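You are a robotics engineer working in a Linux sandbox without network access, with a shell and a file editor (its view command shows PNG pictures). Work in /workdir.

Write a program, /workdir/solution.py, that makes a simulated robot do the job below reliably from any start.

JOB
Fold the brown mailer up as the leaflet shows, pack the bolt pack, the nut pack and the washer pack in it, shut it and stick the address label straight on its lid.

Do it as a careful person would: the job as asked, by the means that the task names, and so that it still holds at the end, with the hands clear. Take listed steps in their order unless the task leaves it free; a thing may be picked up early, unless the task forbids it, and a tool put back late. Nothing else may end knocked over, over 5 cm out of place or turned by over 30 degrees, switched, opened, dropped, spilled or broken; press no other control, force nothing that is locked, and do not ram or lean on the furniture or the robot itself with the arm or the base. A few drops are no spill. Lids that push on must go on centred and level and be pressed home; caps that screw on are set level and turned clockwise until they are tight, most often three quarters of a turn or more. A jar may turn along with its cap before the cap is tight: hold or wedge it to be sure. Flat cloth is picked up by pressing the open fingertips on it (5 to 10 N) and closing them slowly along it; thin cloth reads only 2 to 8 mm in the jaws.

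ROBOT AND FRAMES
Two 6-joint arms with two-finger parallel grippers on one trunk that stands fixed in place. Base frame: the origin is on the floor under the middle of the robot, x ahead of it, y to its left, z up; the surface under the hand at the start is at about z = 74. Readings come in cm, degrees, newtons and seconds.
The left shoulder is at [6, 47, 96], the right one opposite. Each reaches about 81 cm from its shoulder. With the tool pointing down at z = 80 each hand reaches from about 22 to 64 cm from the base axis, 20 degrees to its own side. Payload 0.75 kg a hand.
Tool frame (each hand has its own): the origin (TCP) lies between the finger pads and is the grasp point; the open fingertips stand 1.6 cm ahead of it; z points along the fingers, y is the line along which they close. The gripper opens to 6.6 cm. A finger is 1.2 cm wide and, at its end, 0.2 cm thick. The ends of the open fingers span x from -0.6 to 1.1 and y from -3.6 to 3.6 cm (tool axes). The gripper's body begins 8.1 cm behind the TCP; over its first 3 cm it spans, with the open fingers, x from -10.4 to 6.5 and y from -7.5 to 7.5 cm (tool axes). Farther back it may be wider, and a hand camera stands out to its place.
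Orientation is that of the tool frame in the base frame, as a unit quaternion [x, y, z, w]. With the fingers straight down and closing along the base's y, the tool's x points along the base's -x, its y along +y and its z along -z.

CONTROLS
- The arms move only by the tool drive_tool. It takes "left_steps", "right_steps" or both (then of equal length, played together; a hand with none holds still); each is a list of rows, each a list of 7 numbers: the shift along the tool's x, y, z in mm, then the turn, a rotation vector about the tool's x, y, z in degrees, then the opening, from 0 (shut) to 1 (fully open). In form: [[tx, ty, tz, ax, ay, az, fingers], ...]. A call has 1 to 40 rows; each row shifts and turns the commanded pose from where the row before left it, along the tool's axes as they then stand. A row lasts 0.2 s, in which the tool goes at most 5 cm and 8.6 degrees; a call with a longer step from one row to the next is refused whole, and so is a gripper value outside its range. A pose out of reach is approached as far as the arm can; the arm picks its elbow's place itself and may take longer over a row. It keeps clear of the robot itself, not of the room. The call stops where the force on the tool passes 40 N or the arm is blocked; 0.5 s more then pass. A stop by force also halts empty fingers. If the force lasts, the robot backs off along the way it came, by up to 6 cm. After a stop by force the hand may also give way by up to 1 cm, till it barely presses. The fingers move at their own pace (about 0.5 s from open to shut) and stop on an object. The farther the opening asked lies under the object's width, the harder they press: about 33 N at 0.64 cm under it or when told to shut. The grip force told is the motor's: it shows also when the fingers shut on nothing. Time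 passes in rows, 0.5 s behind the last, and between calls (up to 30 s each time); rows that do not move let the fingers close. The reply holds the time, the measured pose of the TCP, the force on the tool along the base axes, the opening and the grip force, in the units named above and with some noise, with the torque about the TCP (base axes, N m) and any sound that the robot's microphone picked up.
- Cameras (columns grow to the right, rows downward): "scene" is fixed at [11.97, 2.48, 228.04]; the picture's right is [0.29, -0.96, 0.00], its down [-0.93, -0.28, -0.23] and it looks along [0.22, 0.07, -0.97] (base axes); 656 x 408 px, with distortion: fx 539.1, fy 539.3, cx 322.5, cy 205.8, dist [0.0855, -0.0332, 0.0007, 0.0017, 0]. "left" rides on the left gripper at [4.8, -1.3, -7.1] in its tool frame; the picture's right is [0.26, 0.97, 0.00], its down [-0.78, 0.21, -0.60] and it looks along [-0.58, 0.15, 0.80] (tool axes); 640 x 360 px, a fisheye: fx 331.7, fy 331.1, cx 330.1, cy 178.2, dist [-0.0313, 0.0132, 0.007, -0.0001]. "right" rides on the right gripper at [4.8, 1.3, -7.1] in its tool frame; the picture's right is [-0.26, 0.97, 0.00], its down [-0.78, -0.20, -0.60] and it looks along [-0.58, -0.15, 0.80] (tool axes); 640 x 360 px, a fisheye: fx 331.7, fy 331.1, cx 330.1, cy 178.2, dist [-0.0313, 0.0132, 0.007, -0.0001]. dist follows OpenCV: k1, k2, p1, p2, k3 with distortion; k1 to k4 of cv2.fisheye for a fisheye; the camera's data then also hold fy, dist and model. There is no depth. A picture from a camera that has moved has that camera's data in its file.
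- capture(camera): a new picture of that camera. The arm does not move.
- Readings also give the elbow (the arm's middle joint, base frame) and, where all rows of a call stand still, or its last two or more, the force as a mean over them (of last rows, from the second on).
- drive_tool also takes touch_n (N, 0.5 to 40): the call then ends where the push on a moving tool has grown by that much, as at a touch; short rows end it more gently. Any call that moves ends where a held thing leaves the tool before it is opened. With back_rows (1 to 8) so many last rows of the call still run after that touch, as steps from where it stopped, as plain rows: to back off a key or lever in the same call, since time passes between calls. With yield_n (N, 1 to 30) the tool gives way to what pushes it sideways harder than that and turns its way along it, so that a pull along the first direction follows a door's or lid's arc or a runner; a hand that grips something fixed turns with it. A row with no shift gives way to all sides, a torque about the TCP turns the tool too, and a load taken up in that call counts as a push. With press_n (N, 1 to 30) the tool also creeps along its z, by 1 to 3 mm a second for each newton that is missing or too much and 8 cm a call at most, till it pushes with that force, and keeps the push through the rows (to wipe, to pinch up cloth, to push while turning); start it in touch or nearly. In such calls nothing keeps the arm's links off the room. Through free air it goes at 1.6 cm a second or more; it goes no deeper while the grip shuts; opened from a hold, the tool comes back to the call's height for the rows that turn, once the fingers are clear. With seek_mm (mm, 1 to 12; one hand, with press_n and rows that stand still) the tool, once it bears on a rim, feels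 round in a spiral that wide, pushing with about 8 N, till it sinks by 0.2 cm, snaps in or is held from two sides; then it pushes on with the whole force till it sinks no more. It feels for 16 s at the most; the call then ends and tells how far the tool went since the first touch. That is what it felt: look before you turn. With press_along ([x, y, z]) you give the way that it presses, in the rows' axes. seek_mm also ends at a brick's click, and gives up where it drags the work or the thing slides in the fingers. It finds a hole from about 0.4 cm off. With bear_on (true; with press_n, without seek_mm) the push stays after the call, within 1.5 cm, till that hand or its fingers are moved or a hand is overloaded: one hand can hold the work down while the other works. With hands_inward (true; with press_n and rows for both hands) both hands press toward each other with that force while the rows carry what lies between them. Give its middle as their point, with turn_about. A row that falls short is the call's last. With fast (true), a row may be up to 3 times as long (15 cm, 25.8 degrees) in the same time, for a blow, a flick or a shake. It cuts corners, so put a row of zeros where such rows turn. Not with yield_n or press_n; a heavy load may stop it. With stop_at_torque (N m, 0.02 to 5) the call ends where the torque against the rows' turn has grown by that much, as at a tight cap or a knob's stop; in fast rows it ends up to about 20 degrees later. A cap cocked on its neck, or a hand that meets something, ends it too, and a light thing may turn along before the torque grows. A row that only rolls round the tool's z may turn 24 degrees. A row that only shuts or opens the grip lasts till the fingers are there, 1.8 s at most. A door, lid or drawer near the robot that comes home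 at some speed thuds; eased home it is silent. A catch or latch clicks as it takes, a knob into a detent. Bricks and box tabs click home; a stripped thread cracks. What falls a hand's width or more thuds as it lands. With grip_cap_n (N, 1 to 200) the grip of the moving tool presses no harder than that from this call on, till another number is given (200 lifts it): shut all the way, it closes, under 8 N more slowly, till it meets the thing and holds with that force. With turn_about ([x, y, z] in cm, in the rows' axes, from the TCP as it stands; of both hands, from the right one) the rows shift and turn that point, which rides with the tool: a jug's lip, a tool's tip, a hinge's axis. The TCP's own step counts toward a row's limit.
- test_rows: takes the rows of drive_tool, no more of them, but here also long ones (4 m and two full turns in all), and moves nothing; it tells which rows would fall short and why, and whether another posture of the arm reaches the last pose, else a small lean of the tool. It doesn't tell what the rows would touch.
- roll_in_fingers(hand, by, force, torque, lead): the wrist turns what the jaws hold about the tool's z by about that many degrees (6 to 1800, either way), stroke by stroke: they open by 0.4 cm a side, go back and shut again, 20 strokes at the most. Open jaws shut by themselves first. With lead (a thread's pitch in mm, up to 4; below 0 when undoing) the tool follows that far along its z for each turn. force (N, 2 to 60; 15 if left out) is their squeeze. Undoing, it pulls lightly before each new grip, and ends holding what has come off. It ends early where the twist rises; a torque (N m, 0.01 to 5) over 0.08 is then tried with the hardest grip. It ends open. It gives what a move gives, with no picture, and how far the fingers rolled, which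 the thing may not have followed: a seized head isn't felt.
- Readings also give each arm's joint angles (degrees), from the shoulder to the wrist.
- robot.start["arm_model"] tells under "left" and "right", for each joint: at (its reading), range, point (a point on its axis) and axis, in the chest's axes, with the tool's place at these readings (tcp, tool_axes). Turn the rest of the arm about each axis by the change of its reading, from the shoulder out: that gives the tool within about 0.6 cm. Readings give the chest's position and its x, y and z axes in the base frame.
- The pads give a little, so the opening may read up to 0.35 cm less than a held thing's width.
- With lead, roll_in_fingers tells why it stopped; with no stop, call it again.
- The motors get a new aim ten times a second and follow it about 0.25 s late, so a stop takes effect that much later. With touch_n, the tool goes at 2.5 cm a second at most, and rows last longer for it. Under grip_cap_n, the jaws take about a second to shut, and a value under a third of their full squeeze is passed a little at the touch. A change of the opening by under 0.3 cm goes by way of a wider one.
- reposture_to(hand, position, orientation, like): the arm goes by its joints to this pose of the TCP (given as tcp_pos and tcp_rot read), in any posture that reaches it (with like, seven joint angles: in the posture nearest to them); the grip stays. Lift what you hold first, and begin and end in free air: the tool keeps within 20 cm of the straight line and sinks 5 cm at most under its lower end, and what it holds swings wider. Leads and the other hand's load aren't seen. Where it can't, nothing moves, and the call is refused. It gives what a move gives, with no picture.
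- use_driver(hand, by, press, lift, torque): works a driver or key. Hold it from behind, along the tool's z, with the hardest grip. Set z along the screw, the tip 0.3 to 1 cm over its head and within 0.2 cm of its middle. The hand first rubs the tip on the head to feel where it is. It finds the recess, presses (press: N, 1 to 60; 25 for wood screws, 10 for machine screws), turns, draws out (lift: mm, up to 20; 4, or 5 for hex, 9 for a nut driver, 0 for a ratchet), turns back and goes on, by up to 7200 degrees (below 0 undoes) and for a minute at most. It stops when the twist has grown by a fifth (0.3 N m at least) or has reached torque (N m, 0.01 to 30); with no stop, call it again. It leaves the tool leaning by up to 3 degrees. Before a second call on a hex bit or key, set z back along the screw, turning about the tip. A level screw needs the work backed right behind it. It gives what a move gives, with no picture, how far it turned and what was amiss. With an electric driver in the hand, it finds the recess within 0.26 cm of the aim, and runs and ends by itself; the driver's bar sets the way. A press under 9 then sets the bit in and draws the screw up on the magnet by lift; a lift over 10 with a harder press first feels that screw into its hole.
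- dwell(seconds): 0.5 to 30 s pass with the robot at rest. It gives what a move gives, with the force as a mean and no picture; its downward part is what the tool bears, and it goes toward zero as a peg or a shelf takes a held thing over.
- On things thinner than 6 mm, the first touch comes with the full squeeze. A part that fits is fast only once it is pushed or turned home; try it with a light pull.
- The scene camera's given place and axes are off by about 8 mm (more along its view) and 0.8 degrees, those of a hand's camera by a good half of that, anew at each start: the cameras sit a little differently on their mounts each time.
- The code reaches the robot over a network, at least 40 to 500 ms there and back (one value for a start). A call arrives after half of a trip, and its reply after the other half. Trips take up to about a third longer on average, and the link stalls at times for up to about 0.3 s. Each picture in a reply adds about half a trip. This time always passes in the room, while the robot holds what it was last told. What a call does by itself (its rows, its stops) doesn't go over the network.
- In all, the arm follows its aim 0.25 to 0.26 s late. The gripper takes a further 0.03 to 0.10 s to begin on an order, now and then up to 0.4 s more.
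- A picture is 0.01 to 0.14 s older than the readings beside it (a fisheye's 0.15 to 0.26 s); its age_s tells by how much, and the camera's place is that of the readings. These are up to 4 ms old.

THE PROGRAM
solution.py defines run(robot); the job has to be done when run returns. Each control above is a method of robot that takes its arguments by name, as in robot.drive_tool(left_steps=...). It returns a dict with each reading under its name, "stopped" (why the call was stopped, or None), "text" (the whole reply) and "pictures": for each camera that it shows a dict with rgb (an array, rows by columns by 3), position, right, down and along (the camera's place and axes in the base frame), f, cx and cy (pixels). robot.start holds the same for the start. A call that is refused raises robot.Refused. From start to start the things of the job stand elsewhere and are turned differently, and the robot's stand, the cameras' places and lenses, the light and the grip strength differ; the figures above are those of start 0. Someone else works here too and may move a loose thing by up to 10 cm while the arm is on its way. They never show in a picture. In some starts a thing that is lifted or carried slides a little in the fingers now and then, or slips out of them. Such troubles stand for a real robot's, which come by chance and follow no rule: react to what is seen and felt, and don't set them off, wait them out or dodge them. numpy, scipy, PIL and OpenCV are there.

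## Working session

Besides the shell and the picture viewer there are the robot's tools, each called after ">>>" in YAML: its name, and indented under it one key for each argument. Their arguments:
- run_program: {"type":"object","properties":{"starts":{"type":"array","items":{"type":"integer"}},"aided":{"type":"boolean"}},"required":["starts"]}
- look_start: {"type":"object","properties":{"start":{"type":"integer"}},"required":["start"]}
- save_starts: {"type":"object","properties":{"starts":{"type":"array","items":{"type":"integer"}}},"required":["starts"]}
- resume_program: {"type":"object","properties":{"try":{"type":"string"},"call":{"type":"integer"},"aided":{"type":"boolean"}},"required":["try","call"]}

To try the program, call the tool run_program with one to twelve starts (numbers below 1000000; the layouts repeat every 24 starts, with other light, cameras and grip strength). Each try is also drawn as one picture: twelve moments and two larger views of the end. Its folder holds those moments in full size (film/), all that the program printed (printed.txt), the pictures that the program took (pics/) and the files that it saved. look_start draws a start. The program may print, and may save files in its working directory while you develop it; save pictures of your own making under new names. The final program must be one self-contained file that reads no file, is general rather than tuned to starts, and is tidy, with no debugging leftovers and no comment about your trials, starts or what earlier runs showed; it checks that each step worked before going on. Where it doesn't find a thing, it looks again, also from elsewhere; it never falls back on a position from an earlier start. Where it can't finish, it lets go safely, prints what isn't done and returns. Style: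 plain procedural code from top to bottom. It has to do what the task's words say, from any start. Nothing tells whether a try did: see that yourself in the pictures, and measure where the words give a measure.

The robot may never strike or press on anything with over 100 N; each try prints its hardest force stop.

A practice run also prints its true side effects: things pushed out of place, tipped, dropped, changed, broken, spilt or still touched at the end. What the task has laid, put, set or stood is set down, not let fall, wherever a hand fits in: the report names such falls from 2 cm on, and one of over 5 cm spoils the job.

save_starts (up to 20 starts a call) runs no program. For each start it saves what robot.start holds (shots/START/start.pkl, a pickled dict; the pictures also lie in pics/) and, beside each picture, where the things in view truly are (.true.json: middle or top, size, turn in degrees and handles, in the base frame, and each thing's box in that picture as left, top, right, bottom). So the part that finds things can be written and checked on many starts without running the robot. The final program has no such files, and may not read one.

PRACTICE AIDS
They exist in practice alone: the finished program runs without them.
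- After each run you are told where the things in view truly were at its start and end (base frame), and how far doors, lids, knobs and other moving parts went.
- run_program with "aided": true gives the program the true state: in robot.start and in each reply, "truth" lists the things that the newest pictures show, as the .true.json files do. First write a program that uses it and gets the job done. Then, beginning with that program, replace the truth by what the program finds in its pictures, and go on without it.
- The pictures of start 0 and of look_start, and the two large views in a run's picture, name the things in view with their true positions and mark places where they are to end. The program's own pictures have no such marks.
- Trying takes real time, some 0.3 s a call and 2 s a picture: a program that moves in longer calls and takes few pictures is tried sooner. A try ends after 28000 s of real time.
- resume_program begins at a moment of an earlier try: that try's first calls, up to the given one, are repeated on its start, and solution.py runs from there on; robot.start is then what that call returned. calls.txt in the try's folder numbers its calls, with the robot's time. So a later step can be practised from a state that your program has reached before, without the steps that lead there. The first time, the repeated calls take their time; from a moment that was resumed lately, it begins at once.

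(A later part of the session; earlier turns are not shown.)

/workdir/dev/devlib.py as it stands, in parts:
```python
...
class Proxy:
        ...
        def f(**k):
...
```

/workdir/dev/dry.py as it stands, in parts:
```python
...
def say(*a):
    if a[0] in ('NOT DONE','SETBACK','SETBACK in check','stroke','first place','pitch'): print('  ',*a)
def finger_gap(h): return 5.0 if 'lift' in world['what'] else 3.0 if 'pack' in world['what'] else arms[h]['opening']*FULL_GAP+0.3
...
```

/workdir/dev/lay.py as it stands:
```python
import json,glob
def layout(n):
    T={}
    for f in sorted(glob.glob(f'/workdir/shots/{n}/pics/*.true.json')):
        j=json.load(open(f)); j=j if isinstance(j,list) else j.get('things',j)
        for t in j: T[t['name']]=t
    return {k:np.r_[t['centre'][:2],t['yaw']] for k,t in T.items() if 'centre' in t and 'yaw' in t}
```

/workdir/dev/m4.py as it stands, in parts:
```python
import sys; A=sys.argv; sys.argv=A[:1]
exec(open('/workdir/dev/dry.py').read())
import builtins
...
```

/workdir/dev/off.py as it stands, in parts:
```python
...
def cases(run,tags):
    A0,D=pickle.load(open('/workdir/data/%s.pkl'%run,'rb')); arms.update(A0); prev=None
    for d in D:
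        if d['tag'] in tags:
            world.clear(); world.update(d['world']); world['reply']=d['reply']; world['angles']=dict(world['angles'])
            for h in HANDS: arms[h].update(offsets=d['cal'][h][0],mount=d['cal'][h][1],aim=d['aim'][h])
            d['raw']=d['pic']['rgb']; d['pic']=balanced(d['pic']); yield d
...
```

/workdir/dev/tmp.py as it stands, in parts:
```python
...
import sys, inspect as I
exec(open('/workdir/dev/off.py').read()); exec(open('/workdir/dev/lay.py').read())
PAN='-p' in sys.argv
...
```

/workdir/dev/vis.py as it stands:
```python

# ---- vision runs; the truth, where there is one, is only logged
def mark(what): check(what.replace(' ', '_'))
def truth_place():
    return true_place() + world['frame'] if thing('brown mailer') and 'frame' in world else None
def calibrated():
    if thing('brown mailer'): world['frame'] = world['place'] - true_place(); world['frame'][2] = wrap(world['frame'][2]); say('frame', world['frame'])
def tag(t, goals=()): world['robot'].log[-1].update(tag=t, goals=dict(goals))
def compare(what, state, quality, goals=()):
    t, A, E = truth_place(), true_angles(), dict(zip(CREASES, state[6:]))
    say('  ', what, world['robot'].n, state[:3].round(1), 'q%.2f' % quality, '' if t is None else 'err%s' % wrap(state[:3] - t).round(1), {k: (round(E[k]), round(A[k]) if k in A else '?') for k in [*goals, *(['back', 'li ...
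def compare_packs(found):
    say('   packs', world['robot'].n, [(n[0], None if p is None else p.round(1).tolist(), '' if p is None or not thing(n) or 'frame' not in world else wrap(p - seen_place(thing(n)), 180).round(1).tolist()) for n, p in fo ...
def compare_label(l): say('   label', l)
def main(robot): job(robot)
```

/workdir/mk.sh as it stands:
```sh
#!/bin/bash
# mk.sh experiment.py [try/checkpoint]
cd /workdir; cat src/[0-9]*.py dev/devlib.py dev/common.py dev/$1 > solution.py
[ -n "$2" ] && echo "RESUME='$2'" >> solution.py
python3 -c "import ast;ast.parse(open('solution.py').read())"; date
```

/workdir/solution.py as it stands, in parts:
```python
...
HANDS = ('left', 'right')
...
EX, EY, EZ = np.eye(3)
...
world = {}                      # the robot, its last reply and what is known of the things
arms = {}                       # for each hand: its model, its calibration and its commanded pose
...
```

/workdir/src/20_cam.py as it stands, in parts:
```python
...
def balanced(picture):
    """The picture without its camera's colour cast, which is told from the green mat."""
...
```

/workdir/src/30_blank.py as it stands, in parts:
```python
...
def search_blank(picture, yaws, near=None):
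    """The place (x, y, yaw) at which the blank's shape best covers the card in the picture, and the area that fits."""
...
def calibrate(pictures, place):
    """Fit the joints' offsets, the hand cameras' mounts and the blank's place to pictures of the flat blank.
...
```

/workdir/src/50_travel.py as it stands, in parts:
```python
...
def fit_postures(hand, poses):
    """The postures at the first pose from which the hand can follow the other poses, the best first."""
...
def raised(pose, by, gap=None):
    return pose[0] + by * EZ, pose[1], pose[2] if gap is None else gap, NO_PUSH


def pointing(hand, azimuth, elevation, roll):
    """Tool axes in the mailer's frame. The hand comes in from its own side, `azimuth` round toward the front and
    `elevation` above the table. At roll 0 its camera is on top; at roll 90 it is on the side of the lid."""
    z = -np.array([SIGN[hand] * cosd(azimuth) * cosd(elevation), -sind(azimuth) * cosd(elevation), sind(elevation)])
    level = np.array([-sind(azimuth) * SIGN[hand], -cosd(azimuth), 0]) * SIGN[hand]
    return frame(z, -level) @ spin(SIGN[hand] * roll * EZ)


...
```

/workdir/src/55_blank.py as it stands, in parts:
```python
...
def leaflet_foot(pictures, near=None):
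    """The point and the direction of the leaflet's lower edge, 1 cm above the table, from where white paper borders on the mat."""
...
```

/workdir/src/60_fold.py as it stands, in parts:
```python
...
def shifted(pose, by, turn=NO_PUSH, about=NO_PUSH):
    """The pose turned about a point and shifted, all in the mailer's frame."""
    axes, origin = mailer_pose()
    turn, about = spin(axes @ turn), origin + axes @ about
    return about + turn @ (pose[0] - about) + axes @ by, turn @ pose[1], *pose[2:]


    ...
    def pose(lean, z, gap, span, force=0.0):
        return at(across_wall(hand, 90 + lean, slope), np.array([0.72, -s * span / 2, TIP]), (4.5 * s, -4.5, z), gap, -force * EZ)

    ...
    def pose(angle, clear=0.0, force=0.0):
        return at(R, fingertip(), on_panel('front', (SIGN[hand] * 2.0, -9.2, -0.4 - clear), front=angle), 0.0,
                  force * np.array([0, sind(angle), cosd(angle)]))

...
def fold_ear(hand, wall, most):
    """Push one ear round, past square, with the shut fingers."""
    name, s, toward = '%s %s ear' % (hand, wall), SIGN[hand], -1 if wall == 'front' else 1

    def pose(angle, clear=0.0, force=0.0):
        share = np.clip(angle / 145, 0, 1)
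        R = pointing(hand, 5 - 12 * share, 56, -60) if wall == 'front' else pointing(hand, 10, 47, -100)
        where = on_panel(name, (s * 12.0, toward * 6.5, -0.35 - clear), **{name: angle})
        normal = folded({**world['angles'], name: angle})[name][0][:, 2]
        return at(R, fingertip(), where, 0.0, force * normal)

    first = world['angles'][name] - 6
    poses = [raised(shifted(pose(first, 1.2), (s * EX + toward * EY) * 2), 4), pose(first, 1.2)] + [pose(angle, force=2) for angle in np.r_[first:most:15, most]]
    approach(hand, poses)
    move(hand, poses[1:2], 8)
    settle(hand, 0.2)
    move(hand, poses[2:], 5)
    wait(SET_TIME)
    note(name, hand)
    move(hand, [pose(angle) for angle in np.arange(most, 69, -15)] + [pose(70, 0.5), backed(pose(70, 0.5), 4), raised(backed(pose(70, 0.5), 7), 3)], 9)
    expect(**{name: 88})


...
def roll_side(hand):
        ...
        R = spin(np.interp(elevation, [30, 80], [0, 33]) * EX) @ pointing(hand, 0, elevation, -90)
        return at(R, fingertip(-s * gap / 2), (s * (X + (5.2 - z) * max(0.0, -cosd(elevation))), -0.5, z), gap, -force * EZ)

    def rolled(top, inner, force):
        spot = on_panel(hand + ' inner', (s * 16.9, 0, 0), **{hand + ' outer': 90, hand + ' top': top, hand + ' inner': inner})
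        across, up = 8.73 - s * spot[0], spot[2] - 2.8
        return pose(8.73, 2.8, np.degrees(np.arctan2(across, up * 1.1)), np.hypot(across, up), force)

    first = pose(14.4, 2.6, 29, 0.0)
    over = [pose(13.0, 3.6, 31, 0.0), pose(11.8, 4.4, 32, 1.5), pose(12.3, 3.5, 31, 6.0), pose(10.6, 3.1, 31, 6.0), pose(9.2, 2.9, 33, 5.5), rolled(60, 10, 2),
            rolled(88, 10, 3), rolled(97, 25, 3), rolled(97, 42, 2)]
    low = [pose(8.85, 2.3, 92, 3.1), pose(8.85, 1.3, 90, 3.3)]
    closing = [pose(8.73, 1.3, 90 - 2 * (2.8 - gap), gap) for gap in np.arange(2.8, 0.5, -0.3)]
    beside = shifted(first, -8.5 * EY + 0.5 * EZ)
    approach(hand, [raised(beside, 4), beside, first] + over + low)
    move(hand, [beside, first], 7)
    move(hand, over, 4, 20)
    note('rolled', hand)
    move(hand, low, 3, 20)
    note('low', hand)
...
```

```bash
cd /workdir && python3 - <<'E'
s=open('src/60_fold.py').read()
s=s.replace("if wall == 'front' else pointing(hand, 10, 47, -100)","if wall == 'front' else pointing(hand, 10, 47, roll)")
s=s.replace('''    poses = [raised(shifted(pose(first, 1.2), (s * EX + toward * EY) * 2), 4), pose(first, 1.2)] + [pose(angle, force=2) for angle in np.r_[first:most:15, most]]
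''','''    for roll in (-100, -112, -124, -136):
        poses = [raised(shifted(pose(first, 1.2), (s * EX + toward * EY) * 2), 4), pose(first, 1.2)]
        poses += [pose(angle, force=2) for angle in np.r_[first:most:15, most]]
        if fit_postures(hand, poses):
            break
    say('roll', roll)
''')
s=s.replace('''    first = pose(14.4, 2.6, 29, 0.0)
    over = [pose(13.0, 3.6, 31, 0.0), pose(11.8, 4.4, 32, 1.5), pose(12.3, 3.5, 31, 6.0), pose(10.6, 3.1, 31, 6.0), pose(9.2, 2.9, 33, 5.5), rolled(60, 10, 2),
            rolled(88, 10, 3), rolled(97, 25, 3), rolled(97, 42, 2)]
''','''    for steeper in (0, 2, 4, 6):
        first = pose(14.4, 2.6, 29 + steeper, 0.0)
        over = [pose(X, z, elevation + steeper, gap) for X, z, elevation, gap in
                ((13.0, 3.6, 31, 0.0), (11.8, 4.4, 32, 1.5), (12.3, 3.5, 31, 6.0), (10.6, 3.1, 31, 6.0), (9.2, 2.9, 33, 5.5))]
        if fit_postures(hand, [first] + over):
            break
    say('steeper', steeper)
    over += [rolled(60, 10, 2), rolled(88, 10, 3), rolled(97, 25, 3), rolled(97, 42, 2)]
''')
open('src/60_fold.py','w').write(s)
s=open('dev/dry.py').read()
s=s.replace("'first place','pitch'): print","'first place','pitch') or (a[0]=='roll' and a[1]!=-100) or (a[0]=='steeper' and a[1]): print")
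open('dev/dry.py','w').write(s)
E
(python3 dev/dry.py '-d[0.7,-1,0]' 3 11 6 > /tmp/d1 2>&1 & python3 dev/dry.py '-d[0,-1,0]' 12 9 21 > /tmp/d2 2>&1; wait); cat /tmp/d1 /tmp/d2 | grep -v 'stroke\|first place\|NOT DONE\|pitch\|time\|^[a-z]' | cut -c1-120 | sed 's/views \[5, 5\]//' | uniq | head -70
```

```text
START 3 leaflet 58 feeder -29 [ 29.3   0.1 -87. ] 
   roll -112
   turn the right back ear in r swing_to LEAFLET 0.5
   turn the right back ear in r fold_ear LEAFLET 0.5
START 11 leaflet 57 feeder -29 [ 30.1   2.2 -82. ] 
   turn the right back ear in r swing_to LEAFLET 0.9
   turn the right back ear in r fold_ear LEAFLET 0.9
   roll the right wall in r roll_side FEEDER 0.5
START 6 leaflet 60 feeder -28 [ 40.5  -0.7 156. ] 
   roll the right wall in r roll_side FEEDER 0.6
START 12 leaflet 63 feeder -27 [37.8 -6.3 61. ] 
   steeper 2
   roll the right wall in r roll_side FEEDER 0.8
START 9 leaflet 62 feeder -22 [ 35.3  -9.4 -79. ] 
START 21 leaflet 65 feeder -23 [32.9 -9.3 13. ] 
   roll the right wall in r roll_side FEEDER 0.6
```

```bash
cd /workdir && cat > dev/t10.py <<'E'
exec(open('/workdir/dev/off.py').read())
for run in sys.argv[1:]:
    A0,D=pickle.load(open('/workdir/data/%s.pkl'%run,'rb')); arms.update({h:dict(A0[h]) for h in A0}); world.clear(); world.update(table=74.,place=None,obstacles={})
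    k=[d['tag'] for d in D].index('label'); P=[balanced(d['pic']) for d in D[:k]]; t=time.time()
    place,area=search_blank(P[0],np.arange(0,360,6.)); f0=leaflet_foot(P[:1]); place,sh=calibrate(P[1:],place); f=leaflet_foot(P[1:],f0)
    w=D[k]['world']; print(run,round(area),place-w['place'],sh.min().round(2),[(arms[h]['offsets']-D[k]['cal'][h][0]).round(1) for h in HANDS],f[0][0]-w['leaflet'][0][0],f0[0][0]-f[0][0],'%.0fs'%(time.time()-t))
E
(python3 dev/t10.py 069_start17 069_start4 069_start0 & python3 dev/t10.py 069_start13 069_start11 069_start16; wait); ./mk.sh vis.py
```

```text
069_start17 991 [ 0.01 -0.01 -0.06] 0.72 [array([ 0. ,  0.2, -0.2, -0. ,  0.1,  0. ]), array([-0., -0.,  0.,  0., -0.,  0.])] 0.0 -0.3590803302531853 4s
069_start4 1047 [-0.02 -0.01 -0.03] 0.84 [array([ 0., -0.,  0., -0., -0., -0.]), array([ 0.,  0.,  0., -0., -0.,  0.])] 0.0 2.443232422220362 4s
069_start0 1009 [-0.   -0.03 -0.02] 0.75 [array([ 0.,  0., -0., -0.,  0.,  0.]), array([-0.,  0.,  0.,  0.,  0., -0.])] 0.0 -0.4993147673772853 4s
069_start13 1027 [ 0.04 -0.01 -0.03] 0.0 [array([-0. , -0.1,  0.1, -0. , -0.1,  0.1]), array([-0.,  0., -0., -0.,  0., -0.])] 0.20637256243451674 -0.41802959778217996 4s
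069_start11 961 [0.   0.01 0.03] 0.0 [array([-0.,  0.,  0.,  0., -0.,  0.]), array([ 0.,  0., -0., -0.,  0., -0.])] -0.3698495495426215 -1.5493593055219463 4s
069_start16 1100 [-0.   -0.    0.03] 0.88 [array([ 0., -0.,  0., -0.,  0.,  0.]), array([ 0.,  0., -0.,  0.,  0.,  0.])] 0.0 2.095108505055805 3s
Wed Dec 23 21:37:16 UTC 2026
```

>>> run_program:
  starts: [3,7,10,12,14,15,18,19,20,21,22,23]
  aided: true

```text
start 3: the program ran to its end; ended at 855 s after 528 calls; force stops 1, the hardest at 40 N; side effects: none; picture: runs/070_start3/film.png
truly, at the start (base frame, cm): brown mailer middle [29.3, 0.1, 74.1], turned -87.0 degrees; bolt pack middle [53.0, 31.9, 75.0], turned 34.0 degrees; brown mailer inside top [29.7, 0.1, 74.3], turned -87.0 degrees; nut pack middle [49.2, 16.6, 74.9], turned -153.0 degrees; washer pack middle [38.8, 14.2, 74.9], turned 138.0 degrees; address label middle [30.1, -35.2, 81.5], turned -116.0 degrees; brown mailer right back ear middle [37.3, -10.0, 74.1], turned to 0.0 degrees (shut 90.0, open 0.0); brown mailer right outer wall middle [29.8, -11.0, 74.1], turned to -0.0 degrees (shut 90.0, open 0.0); brown mailer right wall top middle [30.0, -13.9, 74.1], turned to -0.0 degrees (shut 90.0, open 0.0); brown mailer right inner wall middle [30.1, -16.6, 74.1], turned to 0.0 degrees (shut 90.0, open 0.0); brown mailer back wall middle [36.9, 0.4, 74.1], turned to -0.0 degrees (shut 90.0, open 0.0); brown mailer right front ear middle [22.3, -10.8, 74.1], turned to -0.0 degrees (shut 90.0, open 0.0); brown mailer right lid wing middle [45.0, -8.4, 74.1], turned to 0.0 degrees (shut 90.0, open 0.0); brown mailer left inner wall middle [28.4, 16.7, 74.1], turned to 0.0 degrees (shut 90.0, open 0.0); brown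 mailer left back ear middle [36.3, 10.9, 74.1], turned to 0.0 degrees (shut 90.0, open 0.0); brown mailer left wall top middle [28.6, 14.0, 74.1], turned to -0.0 degrees (shut 90.0, open 0.0)
truly, at the end (base frame, cm): brown mailer middle [42.2, -2.6, 74.1], turned -94.0 degrees; bolt pack middle [42.7, -0.2, 75.3], turned -3.0 degrees; brown mailer inside top [42.6, -2.6, 74.3], turned -94.0 degrees; nut pack middle [55.6, 41.8, 74.9], turned -155.0 degrees; washer pack middle [36.7, 43.1, 74.9], turned 25.0 degrees; address label middle [30.1, -35.2, 81.5], turned -116.0 degrees; label feeder middle [34.1, -37.1, 77.7], turned -116.0 degrees; brown mailer right lid wing middle [46.8, -12.2, 84.2], turned to -0.4 degrees (shut 90.0, open 0.0); brown mailer tuck flap middle [47.4, -3.0, 91.3], turned to 0.0 degrees (shut 90.0, open 0.0); brown mailer right wall top middle [41.6, -10.8, 79.1], turned to 94.3 degrees (shut 90.0, open 0.0); brown mailer left lid wing middle [48.0, 6.2, 84.2], turned to 0.3 degrees (shut 90.0, open 0.0); brown mailer right outer wall middle [41.6, -11.2, 76.7], turned to 89.4 degrees (shut 90.0, open 0.0); brown mailer right inner wall middle [41.6, -10.5, 76.7], turned to 84.9 degrees (shut 90.0, open 0.0); brown mailer lid middle [47.4, -3.0, 84.1], turned to 0.5 degrees (shut 90.0, open 0.0); brown mailer left wall top middle [42.8, 5.7, 79.2], turned to 80.7 degrees (shut 90.0, open 0.0); red refill tube middle [36.2, 56.5, 77.0], turned -73.0 degrees
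truly, parts that move: brown mailer right back ear turns from 90 (shut) to 0 (open) degrees: 0 at the start, 0 to 152.5 on the way, 89.4 at the end; brown mailer right outer wall turns from 90 (shut) to 0 (open) degrees: -0 at the start, -0.5 to 90.6 on the way, 89.4 at the end; brown mailer right wall top turns from 90 (shut) to 0 (open) degrees: -0 at the start, -10.3 to 98.7 on the way, 94.3 at the end; brown mailer right inner wall turns from 90 (shut) to 0 (open) degrees: 0 at the start, -8.9 to 108.8 on the way, 84.9 at the end; brown mailer back wall turns from 90 (shut) to 0 (open) degrees: -0 at the start, -0.1 to 132.4 on the way, 89.3 at the end; brown mailer right front ear turns from 90 (shut) to 0 (open) degrees: -0 at the start, -28.1 to 164.4 on the way, 89.4 at the end; brown mailer right lid wing turns from 90 (shut) to 0 (open) degrees: 0 at the start, -1.1 to 0.3 on the way, -0.4 at the end; brown mailer left inner wall turns from 90 (shut) to 0 (open) degrees: 0 at the start, 0 to 109.5 on the way, 98.4 at the end
slide the blank to its place: stopped in row 5 (right hand): the force on the tool passed its limit at 40 N (the readings are from after the stop); the commanded pose is now the measured one
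Stopped (could not pack the nut pack). Not done: pack the packs, shut the mailer, stick the label on.

start 7: the program ran to its end; ended at 999 s after 559 calls; force stops 0; side effects: none; picture: runs/070_start7/film.png
truly, at the start (base frame, cm): brown mailer middle [35.1, -9.9, 74.1], turned -71.0 degrees; bolt pack middle [34.4, 16.7, 75.0], turned 96.0 degrees; brown mailer inside top [35.5, -9.8, 74.3], turned -71.0 degrees; nut pack middle [64.6, 20.0, 74.9], turned 132.0 degrees; washer pack middle [35.1, 33.9, 74.9], turned 135.0 degrees; address label middle [51.6, -41.5, 81.5], turned -63.0 degrees; brown mailer left inner wall middle [29.5, 5.8, 74.1], turned to 0.0 degrees (shut 90.0, open 0.0); brown mailer left wall top middle [30.4, 3.2, 74.1], turned to -0.0 degrees (shut 90.0, open 0.0); brown mailer left back ear middle [38.7, 2.5, 74.1], turned to 0.0 degrees (shut 90.0, open 0.0); brown mailer left outer wall middle [31.4, 0.6, 74.1], turned to -0.0 degrees (shut 90.0, open 0.0); brown mailer left lid wing middle [46.4, 3.9, 74.1], turned to 0.0 degrees (shut 90.0, open 0.0); brown mailer left front ear middle [24.5, -2.5, 74.1], turned to -0.0 degrees (shut 90.0, open 0.0); brown mailer front wall middle [27.9, -12.4, 74.1], turned to 0.0 degrees (shut 90.0, open 0.0); brown mailer back wall middle [42.3, -7.3, 74.1], turned to -0.0 degrees (shut 90.0, open 0.0); brown mailer right front ear middle [31.5, -22.3, 74.1], turned to -0.0 degrees (shut 90.0, open 0.0); brown mailer lid middle [49.4, -4.9, 74.1], turned to -0.0 degrees (shut 90.0, open 0.0)
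truly, at the end (base frame, cm): brown mailer inside top [42.5, 0.9, 74.3], turned -92.0 degrees; address label middle [42.2, 0.9, 79.1], turned -93.0 degrees; label feeder middle [55.6, -39.4, 77.7], turned -63.0 degrees; brown mailer left wall top middle [42.5, 9.2, 79.2], turned to 83.0 degrees (shut 90.0, open 0.0); brown mailer right wall top middle [41.8, -7.3, 79.1], turned to 93.7 degrees (shut 90.0, open 0.0); brown mailer left front ear middle [39.4, 9.3, 76.7], turned to 89.4 degrees (shut 90.0, open 0.0); brown mailer left outer wall middle [42.5, 9.5, 76.7], turned to 89.5 degrees (shut 90.0, open 0.0); brown mailer left inner wall middle [42.5, 8.8, 76.8], turned to 96.1 degrees (shut 90.0, open 0.0); brown mailer left lid wing middle [42.5, 8.1, 77.1], turned to 98.7 degrees (shut 90.0, open 0.0); brown mailer right outer wall middle [41.8, -7.7, 76.7], turned to 89.4 degrees (shut 90.0, open 0.0); yellow refill tube middle [39.5, 56.7, 77.0], turned -76.0 degrees; brown mailer right inner wall middle [41.8, -6.9, 76.7], turned to 85.5 degrees (shut 90.0, open 0.0); brown mailer right lid wing middle [41.9, -6.3, 77.1], turned to 96.9 degrees (shut 90.0, open 0.0); red refill tube middle [46.2, 56.5, 77.0], turned -73.0 degrees; blue refill tube middle [53.4, 56.6, 77.0], turned -95.0 degrees; brown mailer lid middle [42.2, 0.9, 78.9], turned to 91.4 degrees (shut 90.0, open 0.0)
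truly, parts that move: brown mailer left inner wall turns from 90 (shut) to 0 (open) degrees: 0 at the start, 0 to 109.3 on the way, 96.1 at the end; brown mailer left wall top turns from 90 (shut) to 0 (open) degrees: -0 at the start, -0.1 to 98.6 on the way, 83 at the end; brown mailer left back ear turns from 90 (shut) to 0 (open) degrees: 0 at the start, -3.2 to 147.7 on the way, 89.4 at the end; brown mailer left outer wall turns from 90 (shut) to 0 (open) degrees: -0 at the start, -1.8 to 89.9 on the way, 89.5 at the end; brown mailer left lid wing turns from 90 (shut) to 0 (open) degrees: 0 at the start, -11 to 172 on the way, 98.7 at the end; brown mailer left front ear turns from 90 (shut) to 0 (open) degrees: -0 at the start, -28.4 to 164.1 on the way, 89.4 at the end; brown mailer front wall turns from 90 (shut) to 0 (open) degrees: 0 at the start, 0 to 148.9 on the way, 86.3 at the end; brown mailer back wall turns from 90 (shut) to 0 (open) degrees: -0 at the start, -0 to 128.8 on the way, 91.2 at the end
The mailer is folded, packed, shut and labelled.

start 10: the program ran to its end; ended at 1157 s after 570 calls; force stops 0; side effects: none; picture: runs/070_start10/film.png
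truly, at the start (base frame, cm): brown mailer middle [39.0, -6.7, 74.1], turned 52.0 degrees; bolt pack middle [41.5, 19.7, 75.0], turned -114.0 degrees; brown mailer inside top [38.7, -6.4, 74.3], turned 52.0 degrees; nut pack middle [59.1, 39.4, 74.9], turned -1.0 degrees; washer pack middle [64.8, 21.5, 74.9], turned -46.0 degrees; address label middle [42.8, -38.5, 81.5], turned -59.0 degrees; brown mailer left outer wall middle [32.2, -15.4, 74.1], turned to -0.0 degrees (shut 90.0, open 0.0); brown mailer left wall top middle [30.5, -17.7, 74.1], turned to 0.0 degrees (shut 90.0, open 0.0); brown mailer left inner wall middle [28.8, -19.9, 74.1], turned to 0.0 degrees (shut 90.0, open 0.0); brown mailer left back ear middle [26.7, -10.3, 74.1], turned to 0.0 degrees (shut 90.0, open 0.0); brown mailer left front ear middle [38.6, -19.5, 74.1], turned to -0.0 degrees (shut 90.0, open 0.0); brown mailer right lid wing middle [32.7, 10.0, 74.1], turned to 0.0 degrees (shut 90.0, open 0.0); brown mailer back wall middle [33.0, -2.0, 74.1], turned to -0.0 degrees (shut 90.0, open 0.0); brown mailer front wall middle [45.1, -11.3, 74.1], turned to 0.0 degrees (shut 90.0, open 0.0); brown mailer right back ear middle [39.5, 6.2, 74.1], turned to 0.0 degrees (shut 90.0, open 0.0); brown mailer left lid wing middle [21.3, -4.6, 74.1], turned to 0.0 degrees (shut 90.0, open 0.0)
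truly, at the end (base frame, cm): brown mailer inside top [42.7, 1.1, 74.3], turned -92.0 degrees; address label middle [42.4, 1.1, 79.1], turned -92.0 degrees; label feeder middle [46.6, -36.2, 77.7], turned -59.0 degrees; brown mailer left wall top middle [42.7, 9.4, 79.2], turned to 84.2 degrees (shut 90.0, open 0.0); brown mailer right wall top middle [42.0, -7.1, 79.1], turned to 94.4 degrees (shut 90.0, open 0.0); brown mailer left front ear middle [39.6, 9.5, 76.7], turned to 89.4 degrees (shut 90.0, open 0.0); brown mailer left outer wall middle [42.7, 9.7, 76.7], turned to 89.4 degrees (shut 90.0, open 0.0); brown mailer left inner wall middle [42.7, 9.0, 76.8], turned to 94.9 degrees (shut 90.0, open 0.0); brown mailer left lid wing middle [42.7, 8.4, 77.1], turned to 94.7 degrees (shut 90.0, open 0.0); brown mailer right outer wall middle [42.0, -7.5, 76.7], turned to 89.4 degrees (shut 90.0, open 0.0); brown mailer right front ear middle [38.9, -7.0, 76.7], turned to 89.4 degrees (shut 90.0, open 0.0); brown mailer right inner wall middle [42.0, -6.7, 76.7], turned to 84.8 degrees (shut 90.0, open 0.0); brown mailer right lid wing middle [42.1, -6.0, 77.1], turned to 98.7 degrees (shut 90.0, open 0.0); brown mailer lid middle [42.4, 1.1, 78.9], turned to 91.8 degrees (shut 90.0, open 0.0); yellow refill tube middle [39.5, 61.7, 77.0], turned -76.0 degrees; red refill tube middle [46.2, 61.6, 77.0], turned -73.0 degrees
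truly, parts that move: brown mailer left outer wall turns from 90 (shut) to 0 (open) degrees: -0 at the start, -0.5 to 89.9 on the way, 89.4 at the end; brown mailer left wall top turns from 90 (shut) to 0 (open) degrees: 0 at the start, -0.9 to 98.4 on the way, 84.2 at the end; brown mailer left inner wall turns from 90 (shut) to 0 (open) degrees: 0 at the start, 0 to 108.6 on the way, 94.9 at the end; brown mailer left back ear turns from 90 (shut) to 0 (open) degrees: 0 at the start, -1.8 to 148.3 on the way, 89.4 at the end; brown mailer left front ear turns from 90 (shut) to 0 (open) degrees: -0 at the start, -27.8 to 163.1 on the way, 89.4 at the end; brown mailer right lid wing turns from 90 (shut) to 0 (open) degrees: 0 at the start, -1.6 to 170.9 on the way, 98.7 at the end; brown mailer back wall turns from 90 (shut) to 0 (open) degrees: -0 at the start, -0 to 129.4 on the way, 90.9 at the end; brown mailer front wall turns from 90 (shut) to 0 (open) degrees: 0 at the start, 0 to 148.5 on the way, 85.8 at the end
The mailer is folded, packed, shut and labelled.

start 12: the program ran to its end; ended at 1208 s after 564 calls; force stops 0; side effects: none; picture: runs/070_start12/film.png
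truly, at the start (base frame, cm): brown mailer middle [37.8, -6.3, 74.1], turned 61.0 degrees; bolt pack middle [39.8, 31.1, 75.0], turned 110.0 degrees; brown mailer inside top [37.5, -6.1, 74.3], turned 61.0 degrees; nut pack middle [28.9, 27.2, 74.9], turned -56.0 degrees; washer pack middle [51.8, 30.0, 74.9], turned -64.0 degrees; address label middle [41.6, -32.4, 81.5], turned -124.0 degrees; brown mailer left outer wall middle [32.4, -16.0, 74.1], turned to -0.0 degrees (shut 90.0, open 0.0); brown mailer left wall top middle [31.0, -18.5, 74.1], turned to -0.0 degrees (shut 90.0, open 0.0); brown mailer left back ear middle [26.1, -11.8, 74.1], turned to 0.0 degrees (shut 90.0, open 0.0); brown mailer back wall middle [31.1, -2.6, 74.1], turned to -0.0 degrees (shut 90.0, open 0.0); brown mailer left front ear middle [39.2, -19.1, 74.1], turned to -0.0 degrees (shut 90.0, open 0.0); brown mailer left inner wall middle [29.6, -20.9, 74.1], turned to 0.0 degrees (shut 90.0, open 0.0); brown mailer front wall middle [44.5, -10.0, 74.1], turned to 0.0 degrees (shut 90.0, open 0.0); brown mailer left lid wing middle [20.0, -6.9, 74.1], turned to 0.0 degrees (shut 90.0, open 0.0); brown mailer lid middle [24.6, 1.1, 74.1], turned to -0.0 degrees (shut 90.0, open 0.0); brown mailer right outer wall middle [43.2, 3.4, 74.1], turned to -0.0 degrees (shut 90.0, open 0.0)
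truly, at the end (base frame, cm): brown mailer inside top [45.0, 2.6, 74.3], turned -91.0 degrees; address label middle [44.7, 2.7, 79.1], turned -91.0 degrees; label feeder middle [45.3, -34.9, 77.7], turned -124.0 degrees; brown mailer left wall top middle [44.7, 10.9, 79.2], turned to 81.0 degrees (shut 90.0, open 0.0); brown mailer left front ear middle [41.5, 10.9, 76.7], turned to 89.4 degrees (shut 90.0, open 0.0); brown mailer left outer wall middle [44.7, 11.2, 76.7], turned to 89.5 degrees (shut 90.0, open 0.0); brown mailer left inner wall middle [44.7, 10.5, 76.8], turned to 98.0 degrees (shut 90.0, open 0.0); brown mailer left lid wing middle [44.7, 9.9, 77.1], turned to 97.0 degrees (shut 90.0, open 0.0); brown mailer right wall top middle [44.5, -5.6, 79.1], turned to 93.8 degrees (shut 90.0, open 0.0); brown mailer right front ear middle [41.3, -5.6, 76.7], turned to 89.4 degrees (shut 90.0, open 0.0); brown mailer right outer wall middle [44.5, -6.0, 76.7], turned to 89.4 degrees (shut 90.0, open 0.0); brown mailer lid middle [44.7, 2.6, 78.9], turned to 91.8 degrees (shut 90.0, open 0.0); brown mailer right inner wall middle [44.5, -5.3, 76.7], turned to 85.4 degrees (shut 90.0, open 0.0); brown mailer right lid wing middle [44.6, -4.6, 77.1], turned to 96.4 degrees (shut 90.0, open 0.0); red refill tube middle [41.2, 61.5, 77.0], turned -73.0 degrees; yellow refill tube middle [34.5, 61.7, 77.0], turned -76.0 degrees
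truly, parts that move: brown mailer left outer wall turns from 90 (shut) to 0 (open) degrees: -0 at the start, -0.5 to 90.2 on the way, 89.5 at the end; brown mailer left wall top turns from 90 (shut) to 0 (open) degrees: -0 at the start, -0.1 to 98.2 on the way, 81 at the end; brown mailer left back ear turns from 90 (shut) to 0 (open) degrees: 0 at the start, -0.5 to 149.3 on the way, 89.4 at the end; brown mailer back wall turns from 90 (shut) to 0 (open) degrees: -0 at the start, -0.1 to 132.3 on the way, 90.8 at the end; brown mailer left front ear turns from 90 (shut) to 0 (open) degrees: -0 at the start, -28.3 to 163.6 on the way, 89.4 at the end; brown mailer left inner wall turns from 90 (shut) to 0 (open) degrees: 0 at the start, 0 to 109.6 on the way, 98 at the end; brown mailer front wall turns from 90 (shut) to 0 (open) degrees: 0 at the start, 0 to 148.8 on the way, 84.8 at the end; brown mailer left lid wing turns from 90 (shut) to 0 (open) degrees: 0 at the start, -13 to 167.3 on the way, 97 at the end
The mailer is folded, packed, shut and labelled.

start 14: the program ran to its end; ended at 940 s after 543 calls; force stops 0; side effects: none; picture: runs/070_start14/film.png
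truly, at the start (base frame, cm): brown mailer middle [35.4, 0.9, 74.1], turned -169.0 degrees; bolt pack middle [42.3, 39.9, 75.0], turned -98.0 degrees; brown mailer inside top [35.4, 0.5, 74.3], turned -169.0 degrees; nut pack middle [31.5, 35.9, 74.9], turned 61.0 degrees; washer pack middle [50.1, 29.4, 74.9], turned 108.0 degrees; address label middle [49.8, -31.4, 81.5], turned -129.0 degrees; brown mailer right outer wall middle [24.5, -1.1, 74.1], turned to -0.0 degrees (shut 90.0, open 0.0); brown mailer right back ear middle [26.5, -8.4, 74.1], turned to 0.0 degrees (shut 90.0, open 0.0); brown mailer right wall top middle [21.7, -1.6, 74.1], turned to -0.0 degrees (shut 90.0, open 0.0); brown mailer back wall middle [36.8, -6.6, 74.1], turned to -0.0 degrees (shut 90.0, open 0.0); brown mailer right inner wall middle [19.0, -2.1, 74.1], turned to -0.0 degrees (shut 90.0, open 0.0); brown mailer right front ear middle [23.7, 6.4, 74.1], turned to -0.0 degrees (shut 90.0, open 0.0); brown mailer right lid wing middle [29.1, -15.7, 74.1], turned to 0.0 degrees (shut 90.0, open 0.0); brown mailer front wall middle [34.0, 8.4, 74.1], turned to 0.0 degrees (shut 90.0, open 0.0); brown mailer lid middle [38.1, -14.0, 74.1], turned to -0.0 degrees (shut 90.0, open 0.0); red refill tube middle [41.2, 61.5, 77.0], turned -73.0 degrees
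truly, at the end (base frame, cm): brown mailer middle [43.2, 1.9, 74.1], turned -91.0 degrees; brown mailer inside top [43.6, 1.9, 74.3], turned -91.0 degrees; address label middle [43.7, 2.0, 79.1], turned -90.0 degrees; label feeder middle [53.2, -34.3, 77.7], turned -129.0 degrees; brown mailer left wall top middle [43.3, 10.2, 79.2], turned to 81.7 degrees (shut 90.0, open 0.0); brown mailer left front ear middle [40.2, 10.2, 76.7], turned to 89.4 degrees (shut 90.0, open 0.0); brown mailer left outer wall middle [43.3, 10.5, 76.7], turned to 89.5 degrees (shut 90.0, open 0.0); brown mailer left inner wall middle [43.3, 9.8, 76.8], turned to 97.4 degrees (shut 90.0, open 0.0); brown mailer left lid wing middle [43.4, 9.1, 77.1], turned to 96.8 degrees (shut 90.0, open 0.0); brown mailer right wall top middle [43.2, -6.4, 79.1], turned to 93.5 degrees (shut 90.0, open 0.0); brown mailer right front ear middle [40.0, -6.3, 76.7], turned to 89.4 degrees (shut 90.0, open 0.0); brown mailer right outer wall middle [43.1, -6.7, 76.7], turned to 89.4 degrees (shut 90.0, open 0.0); brown mailer right inner wall middle [43.2, -6.0, 76.7], turned to 85.6 degrees (shut 90.0, open 0.0); brown mailer right lid wing middle [43.3, -5.3, 77.1], turned to 97.1 degrees (shut 90.0, open 0.0); brown mailer lid middle [43.4, 1.9, 78.9], turned to 92.3 degrees (shut 90.0, open 0.0); red refill tube middle [41.2, 61.5, 77.0], turned -73.0 degrees
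truly, parts that move: brown mailer right outer wall turns from 90 (shut) to 0 (open) degrees: -0 at the start, -0.4 to 90.5 on the way, 89.4 at the end; brown mailer right back ear turns from 90 (shut) to 0 (open) degrees: 0 at the start, 0 to 149.3 on the way, 89.4 at the end; brown mailer right wall top turns from 90 (shut) to 0 (open) degrees: -0 at the start, -0.1 to 98.3 on the way, 93.5 at the end; brown mailer back wall turns from 90 (shut) to 0 (open) degrees: -0 at the start, -0 to 126.7 on the way, 90.4 at the end; brown mailer right inner wall turns from 90 (shut) to 0 (open) degrees: -0 at the start, -0 to 109.4 on the way, 85.6 at the end; brown mailer right front ear turns from 90 (shut) to 0 (open) degrees: -0 at the start, -27.8 to 159.2 on the way, 89.4 at the end; brown mailer right lid wing turns from 90 (shut) to 0 (open) degrees: 0 at the start, -1 to 167.5 on the way, 97.1 at the end; brown mailer front wall turns from 90 (shut) to 0 (open) degrees: 0 at the start, 0 to 148.7 on the way, 84.7 at the end
The mailer is folded, packed, shut and labelled.

start 15: the program ran to its end; ended at 926 s after 537 calls; force stops 0; side effects: none; picture: runs/070_start15/film.png
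truly, at the start (base frame, cm): brown mailer middle [33.2, -2.7, 74.1], turned -84.0 degrees; bolt pack middle [44.8, 24.9, 75.0], turned 165.0 degrees; brown mailer inside top [33.6, -2.7, 74.3], turned -84.0 degrees; nut pack middle [55.7, 27.6, 74.9], turned -153.0 degrees; washer pack middle [43.9, 37.9, 74.9], turned -85.0 degrees; address label middle [47.8, -42.1, 81.5], turned -90.0 degrees; brown mailer right outer wall middle [34.3, -13.8, 74.1], turned to -0.0 degrees (shut 90.0, open 0.0); brown mailer right wall top middle [34.6, -16.6, 74.1], turned to -0.0 degrees (shut 90.0, open 0.0); brown mailer right back ear middle [41.7, -12.4, 74.1], turned to 0.0 degrees (shut 90.0, open 0.0); brown mailer back wall middle [40.9, -2.0, 74.1], turned to -0.0 degrees (shut 90.0, open 0.0); brown mailer right front ear middle [26.8, -13.9, 74.1], turned to -0.0 degrees (shut 90.0, open 0.0); brown mailer front wall middle [25.6, -3.5, 74.1], turned to 0.0 degrees (shut 90.0, open 0.0); brown mailer right inner wall middle [34.8, -19.3, 74.1], turned to 0.0 degrees (shut 90.0, open 0.0); brown mailer left inner wall middle [31.6, 13.9, 74.1], turned to 0.0 degrees (shut 90.0, open 0.0); brown mailer left back ear middle [39.7, 8.4, 74.1], turned to 0.0 degrees (shut 90.0, open 0.0); brown mailer left wall top middle [31.9, 11.1, 74.1], turned to -0.0 degrees (shut 90.0, open 0.0)
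truly, at the end (base frame, cm): brown mailer inside top [44.4, 0.2, 74.3], turned -90.0 degrees; address label middle [44.2, 0.2, 79.1], turned -90.0 degrees; label feeder middle [52.3, -42.1, 77.7], turned -90.0 degrees; brown mailer left wall top middle [44.1, 8.5, 79.2], turned to 81.2 degrees (shut 90.0, open 0.0); brown mailer right wall top middle [44.0, -8.1, 79.1], turned to 94.5 degrees (shut 90.0, open 0.0); brown mailer left front ear middle [40.9, 8.5, 76.7], turned to 89.4 degrees (shut 90.0, open 0.0); yellow refill tube middle [39.5, 56.7, 77.0], turned -76.0 degrees; brown mailer right front ear middle [40.9, -8.1, 76.7], turned to 89.4 degrees (shut 90.0, open 0.0); brown mailer left outer wall middle [44.1, 8.8, 76.7], turned to 89.5 degrees (shut 90.0, open 0.0); brown mailer right outer wall middle [44.0, -8.4, 76.7], turned to 89.4 degrees (shut 90.0, open 0.0); brown mailer left inner wall middle [44.1, 8.1, 76.8], turned to 97.9 degrees (shut 90.0, open 0.0); brown mailer left lid wing middle [44.2, 7.6, 77.1], turned to 92.0 degrees (shut 90.0, open 0.0); brown mailer right inner wall middle [44.0, -7.7, 76.7], turned to 84.7 degrees (shut 90.0, open 0.0); brown mailer right lid wing middle [44.1, -7.1, 77.1], turned to 95.6 degrees (shut 90.0, open 0.0); red refill tube middle [46.2, 56.6, 77.0], turned -73.0 degrees; blue refill tube middle [53.3, 56.6, 77.0], turned -95.0 degrees
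truly, parts that move: brown mailer right outer wall turns from 90 (shut) to 0 (open) degrees: -0 at the start, -0.1 to 90.5 on the way, 89.4 at the end; brown mailer right wall top turns from 90 (shut) to 0 (open) degrees: -0 at the start, -0 to 98.8 on the way, 94.5 at the end; brown mailer right back ear turns from 90 (shut) to 0 (open) degrees: 0 at the start, 0 to 155.7 on the way, 89.4 at the end; brown mailer back wall turns from 90 (shut) to 0 (open) degrees: -0 at the start, -0.1 to 130.5 on the way, 90.5 at the end; brown mailer right front ear turns from 90 (shut) to 0 (open) degrees: -0 at the start, -30.6 to 166.3 on the way, 89.4 at the end; brown mailer front wall turns from 90 (shut) to 0 (open) degrees: 0 at the start, 0 to 149.5 on the way, 84.9 at the end; brown mailer right inner wall turns from 90 (shut) to 0 (open) degrees: 0 at the start, 0 to 109.8 on the way, 84.7 at the end; brown mailer left inner wall turns from 90 (shut) to 0 (open) degrees: 0 at the start, 0 to 108.6 on the way, 97.9 at the end
The mailer is folded, packed, shut and labelled.

start 18: the program ran to its end; ended at 996 s after 571 calls; force stops 0; side effects: none; picture: runs/070_start18/film.png
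truly, at the start (base frame, cm): brown mailer middle [33.3, -13.6, 74.1], turned -122.0 degrees; bolt pack middle [23.5, 9.5, 75.0], turned 71.0 degrees; brown mailer inside top [33.6, -13.8, 74.3], turned -122.0 degrees; nut pack middle [52.7, 29.8, 74.9], turned -137.0 degrees; washer pack middle [40.3, 19.2, 74.9], turned -30.0 degrees; address label middle [44.5, -39.1, 81.5], turned -95.0 degrees; brown mailer front wall middle [26.8, -9.5, 74.1], turned to 0.0 degrees (shut 90.0, open 0.0); brown mailer back wall middle [39.8, -17.6, 74.1], turned to -0.0 degrees (shut 90.0, open 0.0); brown mailer right outer wall middle [27.4, -22.9, 74.1], turned to -0.0 degrees (shut 90.0, open 0.0); brown mailer left outer wall middle [39.2, -4.2, 74.1], turned to -0.0 degrees (shut 90.0, open 0.0); brown mailer right front ear middle [21.3, -18.4, 74.1], turned to -0.0 degrees (shut 90.0, open 0.0); brown mailer left front ear middle [32.5, -0.7, 74.1], turned to -0.0 degrees (shut 90.0, open 0.0); brown mailer right back ear middle [34.1, -26.4, 74.1], turned to 0.0 degrees (shut 90.0, open 0.0); brown mailer left back ear middle [45.2, -8.7, 74.1], turned to 0.0 degrees (shut 90.0, open 0.0); brown mailer right wall top middle [25.8, -25.3, 74.1], turned to -0.0 degrees (shut 90.0, open 0.0); brown mailer left wall top middle [40.7, -1.8, 74.1], turned to -0.0 degrees (shut 90.0, open 0.0)
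truly, at the end (base frame, cm): brown mailer middle [44.0, 1.1, 74.1], turned -92.0 degrees; address label middle [44.3, 1.1, 79.1], turned -91.0 degrees; label feeder middle [49.0, -39.5, 77.7], turned -95.0 degrees; brown mailer left wall top middle [44.2, 9.3, 79.2], turned to 80.8 degrees (shut 90.0, open 0.0); brown mailer right wall top middle [43.8, -7.2, 79.2], turned to 89.8 degrees (shut 90.0, open 0.0); brown mailer left front ear middle [41.0, 9.4, 76.7], turned to 89.4 degrees (shut 90.0, open 0.0); red refill tube middle [41.2, 56.6, 77.0], turned -73.0 degrees; brown mailer left outer wall middle [44.2, 9.7, 76.7], turned to 89.5 degrees (shut 90.0, open 0.0); yellow refill tube middle [34.5, 56.7, 77.0], turned -76.0 degrees; brown mailer left inner wall middle [44.2, 8.9, 76.8], turned to 98.3 degrees (shut 90.0, open 0.0); brown mailer left lid wing middle [44.3, 8.3, 77.1], turned to 96.7 degrees (shut 90.0, open 0.0); brown mailer right front ear middle [40.6, -7.1, 76.7], turned to 89.4 degrees (shut 90.0, open 0.0); brown mailer right outer wall middle [43.7, -7.5, 76.7], turned to 89.4 degrees (shut 90.0, open 0.0); brown mailer right inner wall middle [43.8, -6.8, 76.7], turned to 89.4 degrees (shut 90.0, open 0.0); blue refill tube middle [48.3, 56.6, 77.0], turned -95.0 degrees; brown mailer right lid wing middle [43.9, -6.2, 77.1], turned to 97.6 degrees (shut 90.0, open 0.0)
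truly, parts that move: brown mailer front wall turns from 90 (shut) to 0 (open) degrees: 0 at the start, 0 to 148.1 on the way, 83.9 at the end; brown mailer back wall turns from 90 (shut) to 0 (open) degrees: -0 at the start, -0 to 130.6 on the way, 90.4 at the end; brown mailer right outer wall turns from 90 (shut) to 0 (open) degrees: -0 at the start, -0 to 89.9 on the way, 89.4 at the end; brown mailer left outer wall turns from 90 (shut) to 0 (open) degrees: -0 at the start, -0.9 to 90.5 on the way, 89.5 at the end; brown mailer right front ear turns from 90 (shut) to 0 (open) degrees: -0 at the start, -27 to 163.4 on the way, 89.4 at the end; brown mailer left front ear turns from 90 (shut) to 0 (open) degrees: -0 at the start, -27 to 161.2 on the way, 89.4 at the end; brown mailer right back ear turns from 90 (shut) to 0 (open) degrees: 0 at the start, 0 to 150.8 on the way, 89.4 at the end; brown mailer left back ear turns from 90 (shut) to 0 (open) degrees: 0 at the start, -0.4 to 149.9 on the way, 89.4 at the end
The mailer is folded, packed, shut and labelled.

start 19: the program ran to its end; ended at 993 s after 568 calls; force stops 1, the hardest at 40 N; side effects: none; picture: runs/070_start19/film.png
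truly, at the start (base frame, cm): brown mailer middle [46.9, -7.7, 74.1], turned 54.0 degrees; bolt pack middle [53.9, 22.6, 75.0], turned -123.0 degrees; brown mailer inside top [46.5, -7.5, 74.3], turned 54.0 degrees; nut pack middle [44.0, 15.6, 74.9], turned -23.0 degrees; washer pack middle [39.9, 25.1, 74.9], turned 87.0 degrees; address label middle [38.5, -39.7, 81.5], turned -98.0 degrees; brown mailer tuck flap middle [28.9, 5.4, 74.1], turned to -0.0 degrees (shut 90.0, open 0.0); brown mailer right lid wing middle [40.0, 8.7, 74.1], turned to 0.0 degrees (shut 90.0, open 0.0); brown mailer lid middle [34.6, 1.2, 74.1], turned to -0.0 degrees (shut 90.0, open 0.0); brown mailer left back ear middle [34.6, -11.7, 74.1], turned to 0.0 degrees (shut 90.0, open 0.0); brown mailer right back ear middle [47.0, 5.1, 74.1], turned to 0.0 degrees (shut 90.0, open 0.0); brown mailer left wall top middle [38.6, -19.0, 74.1], turned to -0.0 degrees (shut 90.0, open 0.0); brown mailer left inner wall middle [37.0, -21.2, 74.1], turned to 0.0 degrees (shut 90.0, open 0.0); brown mailer left outer wall middle [40.3, -16.7, 74.1], turned to -0.0 degrees (shut 90.0, open 0.0); brown mailer left lid wing middle [29.1, -6.2, 74.1], turned to 0.0 degrees (shut 90.0, open 0.0); brown mailer back wall middle [40.7, -3.2, 74.1], turned to -0.0 degrees (shut 90.0, open 0.0)
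truly, at the end (base frame, cm): brown mailer middle [43.4, 2.5, 74.1], turned -90.0 degrees; brown mailer inside top [43.8, 2.5, 74.3], turned -90.0 degrees; address label middle [38.2, -40.0, 81.5], turned -99.0 degrees; label feeder middle [42.9, -40.3, 77.7], turned -98.0 degrees; brown mailer left wall top middle [43.4, 10.8, 79.2], turned to 81.6 degrees (shut 90.0, open 0.0); yellow refill tube middle [39.5, 51.7, 77.0], turned -76.0 degrees; red refill tube middle [46.2, 51.5, 77.0], turned -73.0 degrees; brown mailer left front ear middle [40.3, 10.7, 76.7], turned to 89.4 degrees (shut 90.0, open 0.0); brown mailer left outer wall middle [43.4, 11.1, 76.7], turned to 89.5 degrees (shut 90.0, open 0.0); brown mailer left inner wall middle [43.4, 10.4, 76.8], turned to 97.4 degrees (shut 90.0, open 0.0); brown mailer left lid wing middle [43.5, 9.7, 77.1], turned to 97.2 degrees (shut 90.0, open 0.0); brown mailer right wall top middle [43.5, -5.8, 79.1], turned to 93.9 degrees (shut 90.0, open 0.0); blue refill tube middle [53.4, 51.6, 77.0], turned -95.0 degrees; brown mailer right outer wall middle [43.5, -6.1, 76.7], turned to 89.4 degrees (shut 90.0, open 0.0); red refill tube middle [39.5, 58.5, 77.0], turned -108.0 degrees; brown mailer right inner wall middle [43.5, -5.4, 76.7], turned to 85.2 degrees (shut 90.0, open 0.0)
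truly, parts that move: brown mailer tuck flap turns from 90 (shut) to 0 (open) degrees: -0 at the start, -0 to 117.3 on the way, 87.2 at the end; brown mailer right lid wing turns from 90 (shut) to 0 (open) degrees: 0 at the start, -2 to 168.3 on the way, 97.7 at the end; brown mailer lid turns from 90 (shut) to 0 (open) degrees: -0 at the start, -1 to 92 on the way, 92 at the end; brown mailer left back ear turns from 90 (shut) to 0 (open) degrees: 0 at the start, -0.2 to 147.7 on the way, 89.4 at the end; brown mailer right back ear turns from 90 (shut) to 0 (open) degrees: 0 at the start, 0 to 151.8 on the way, 89.4 at the end; brown mailer left wall top turns from 90 (shut) to 0 (open) degrees: -0 at the start, -0.2 to 99.2 on the way, 81.6 at the end; brown mailer left inner wall turns from 90 (shut) to 0 (open) degrees: 0 at the start, 0 to 109.6 on the way, 97.4 at the end; brown mailer left outer wall turns from 90 (shut) to 0 (open) degrees: -0 at the start, -0.3 to 90.4 on the way, 89.5 at the end
slide the blank to its place: stopped in row 23 (left hand): the force on the tool passed its limit at 40 N (the readings are from after the stop); the commanded pose is now the measured one
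take the label: it found no way there; nothing moved
take the label: it found no way there; nothing moved
take the label: it found no way there; nothing moved
Stopped (could not take the label). Not done: stick the label on.

start 20: the program ran to its end; ended at 955 s after 565 calls; force stops 0; side effects: none; picture: runs/070_start20/film.png
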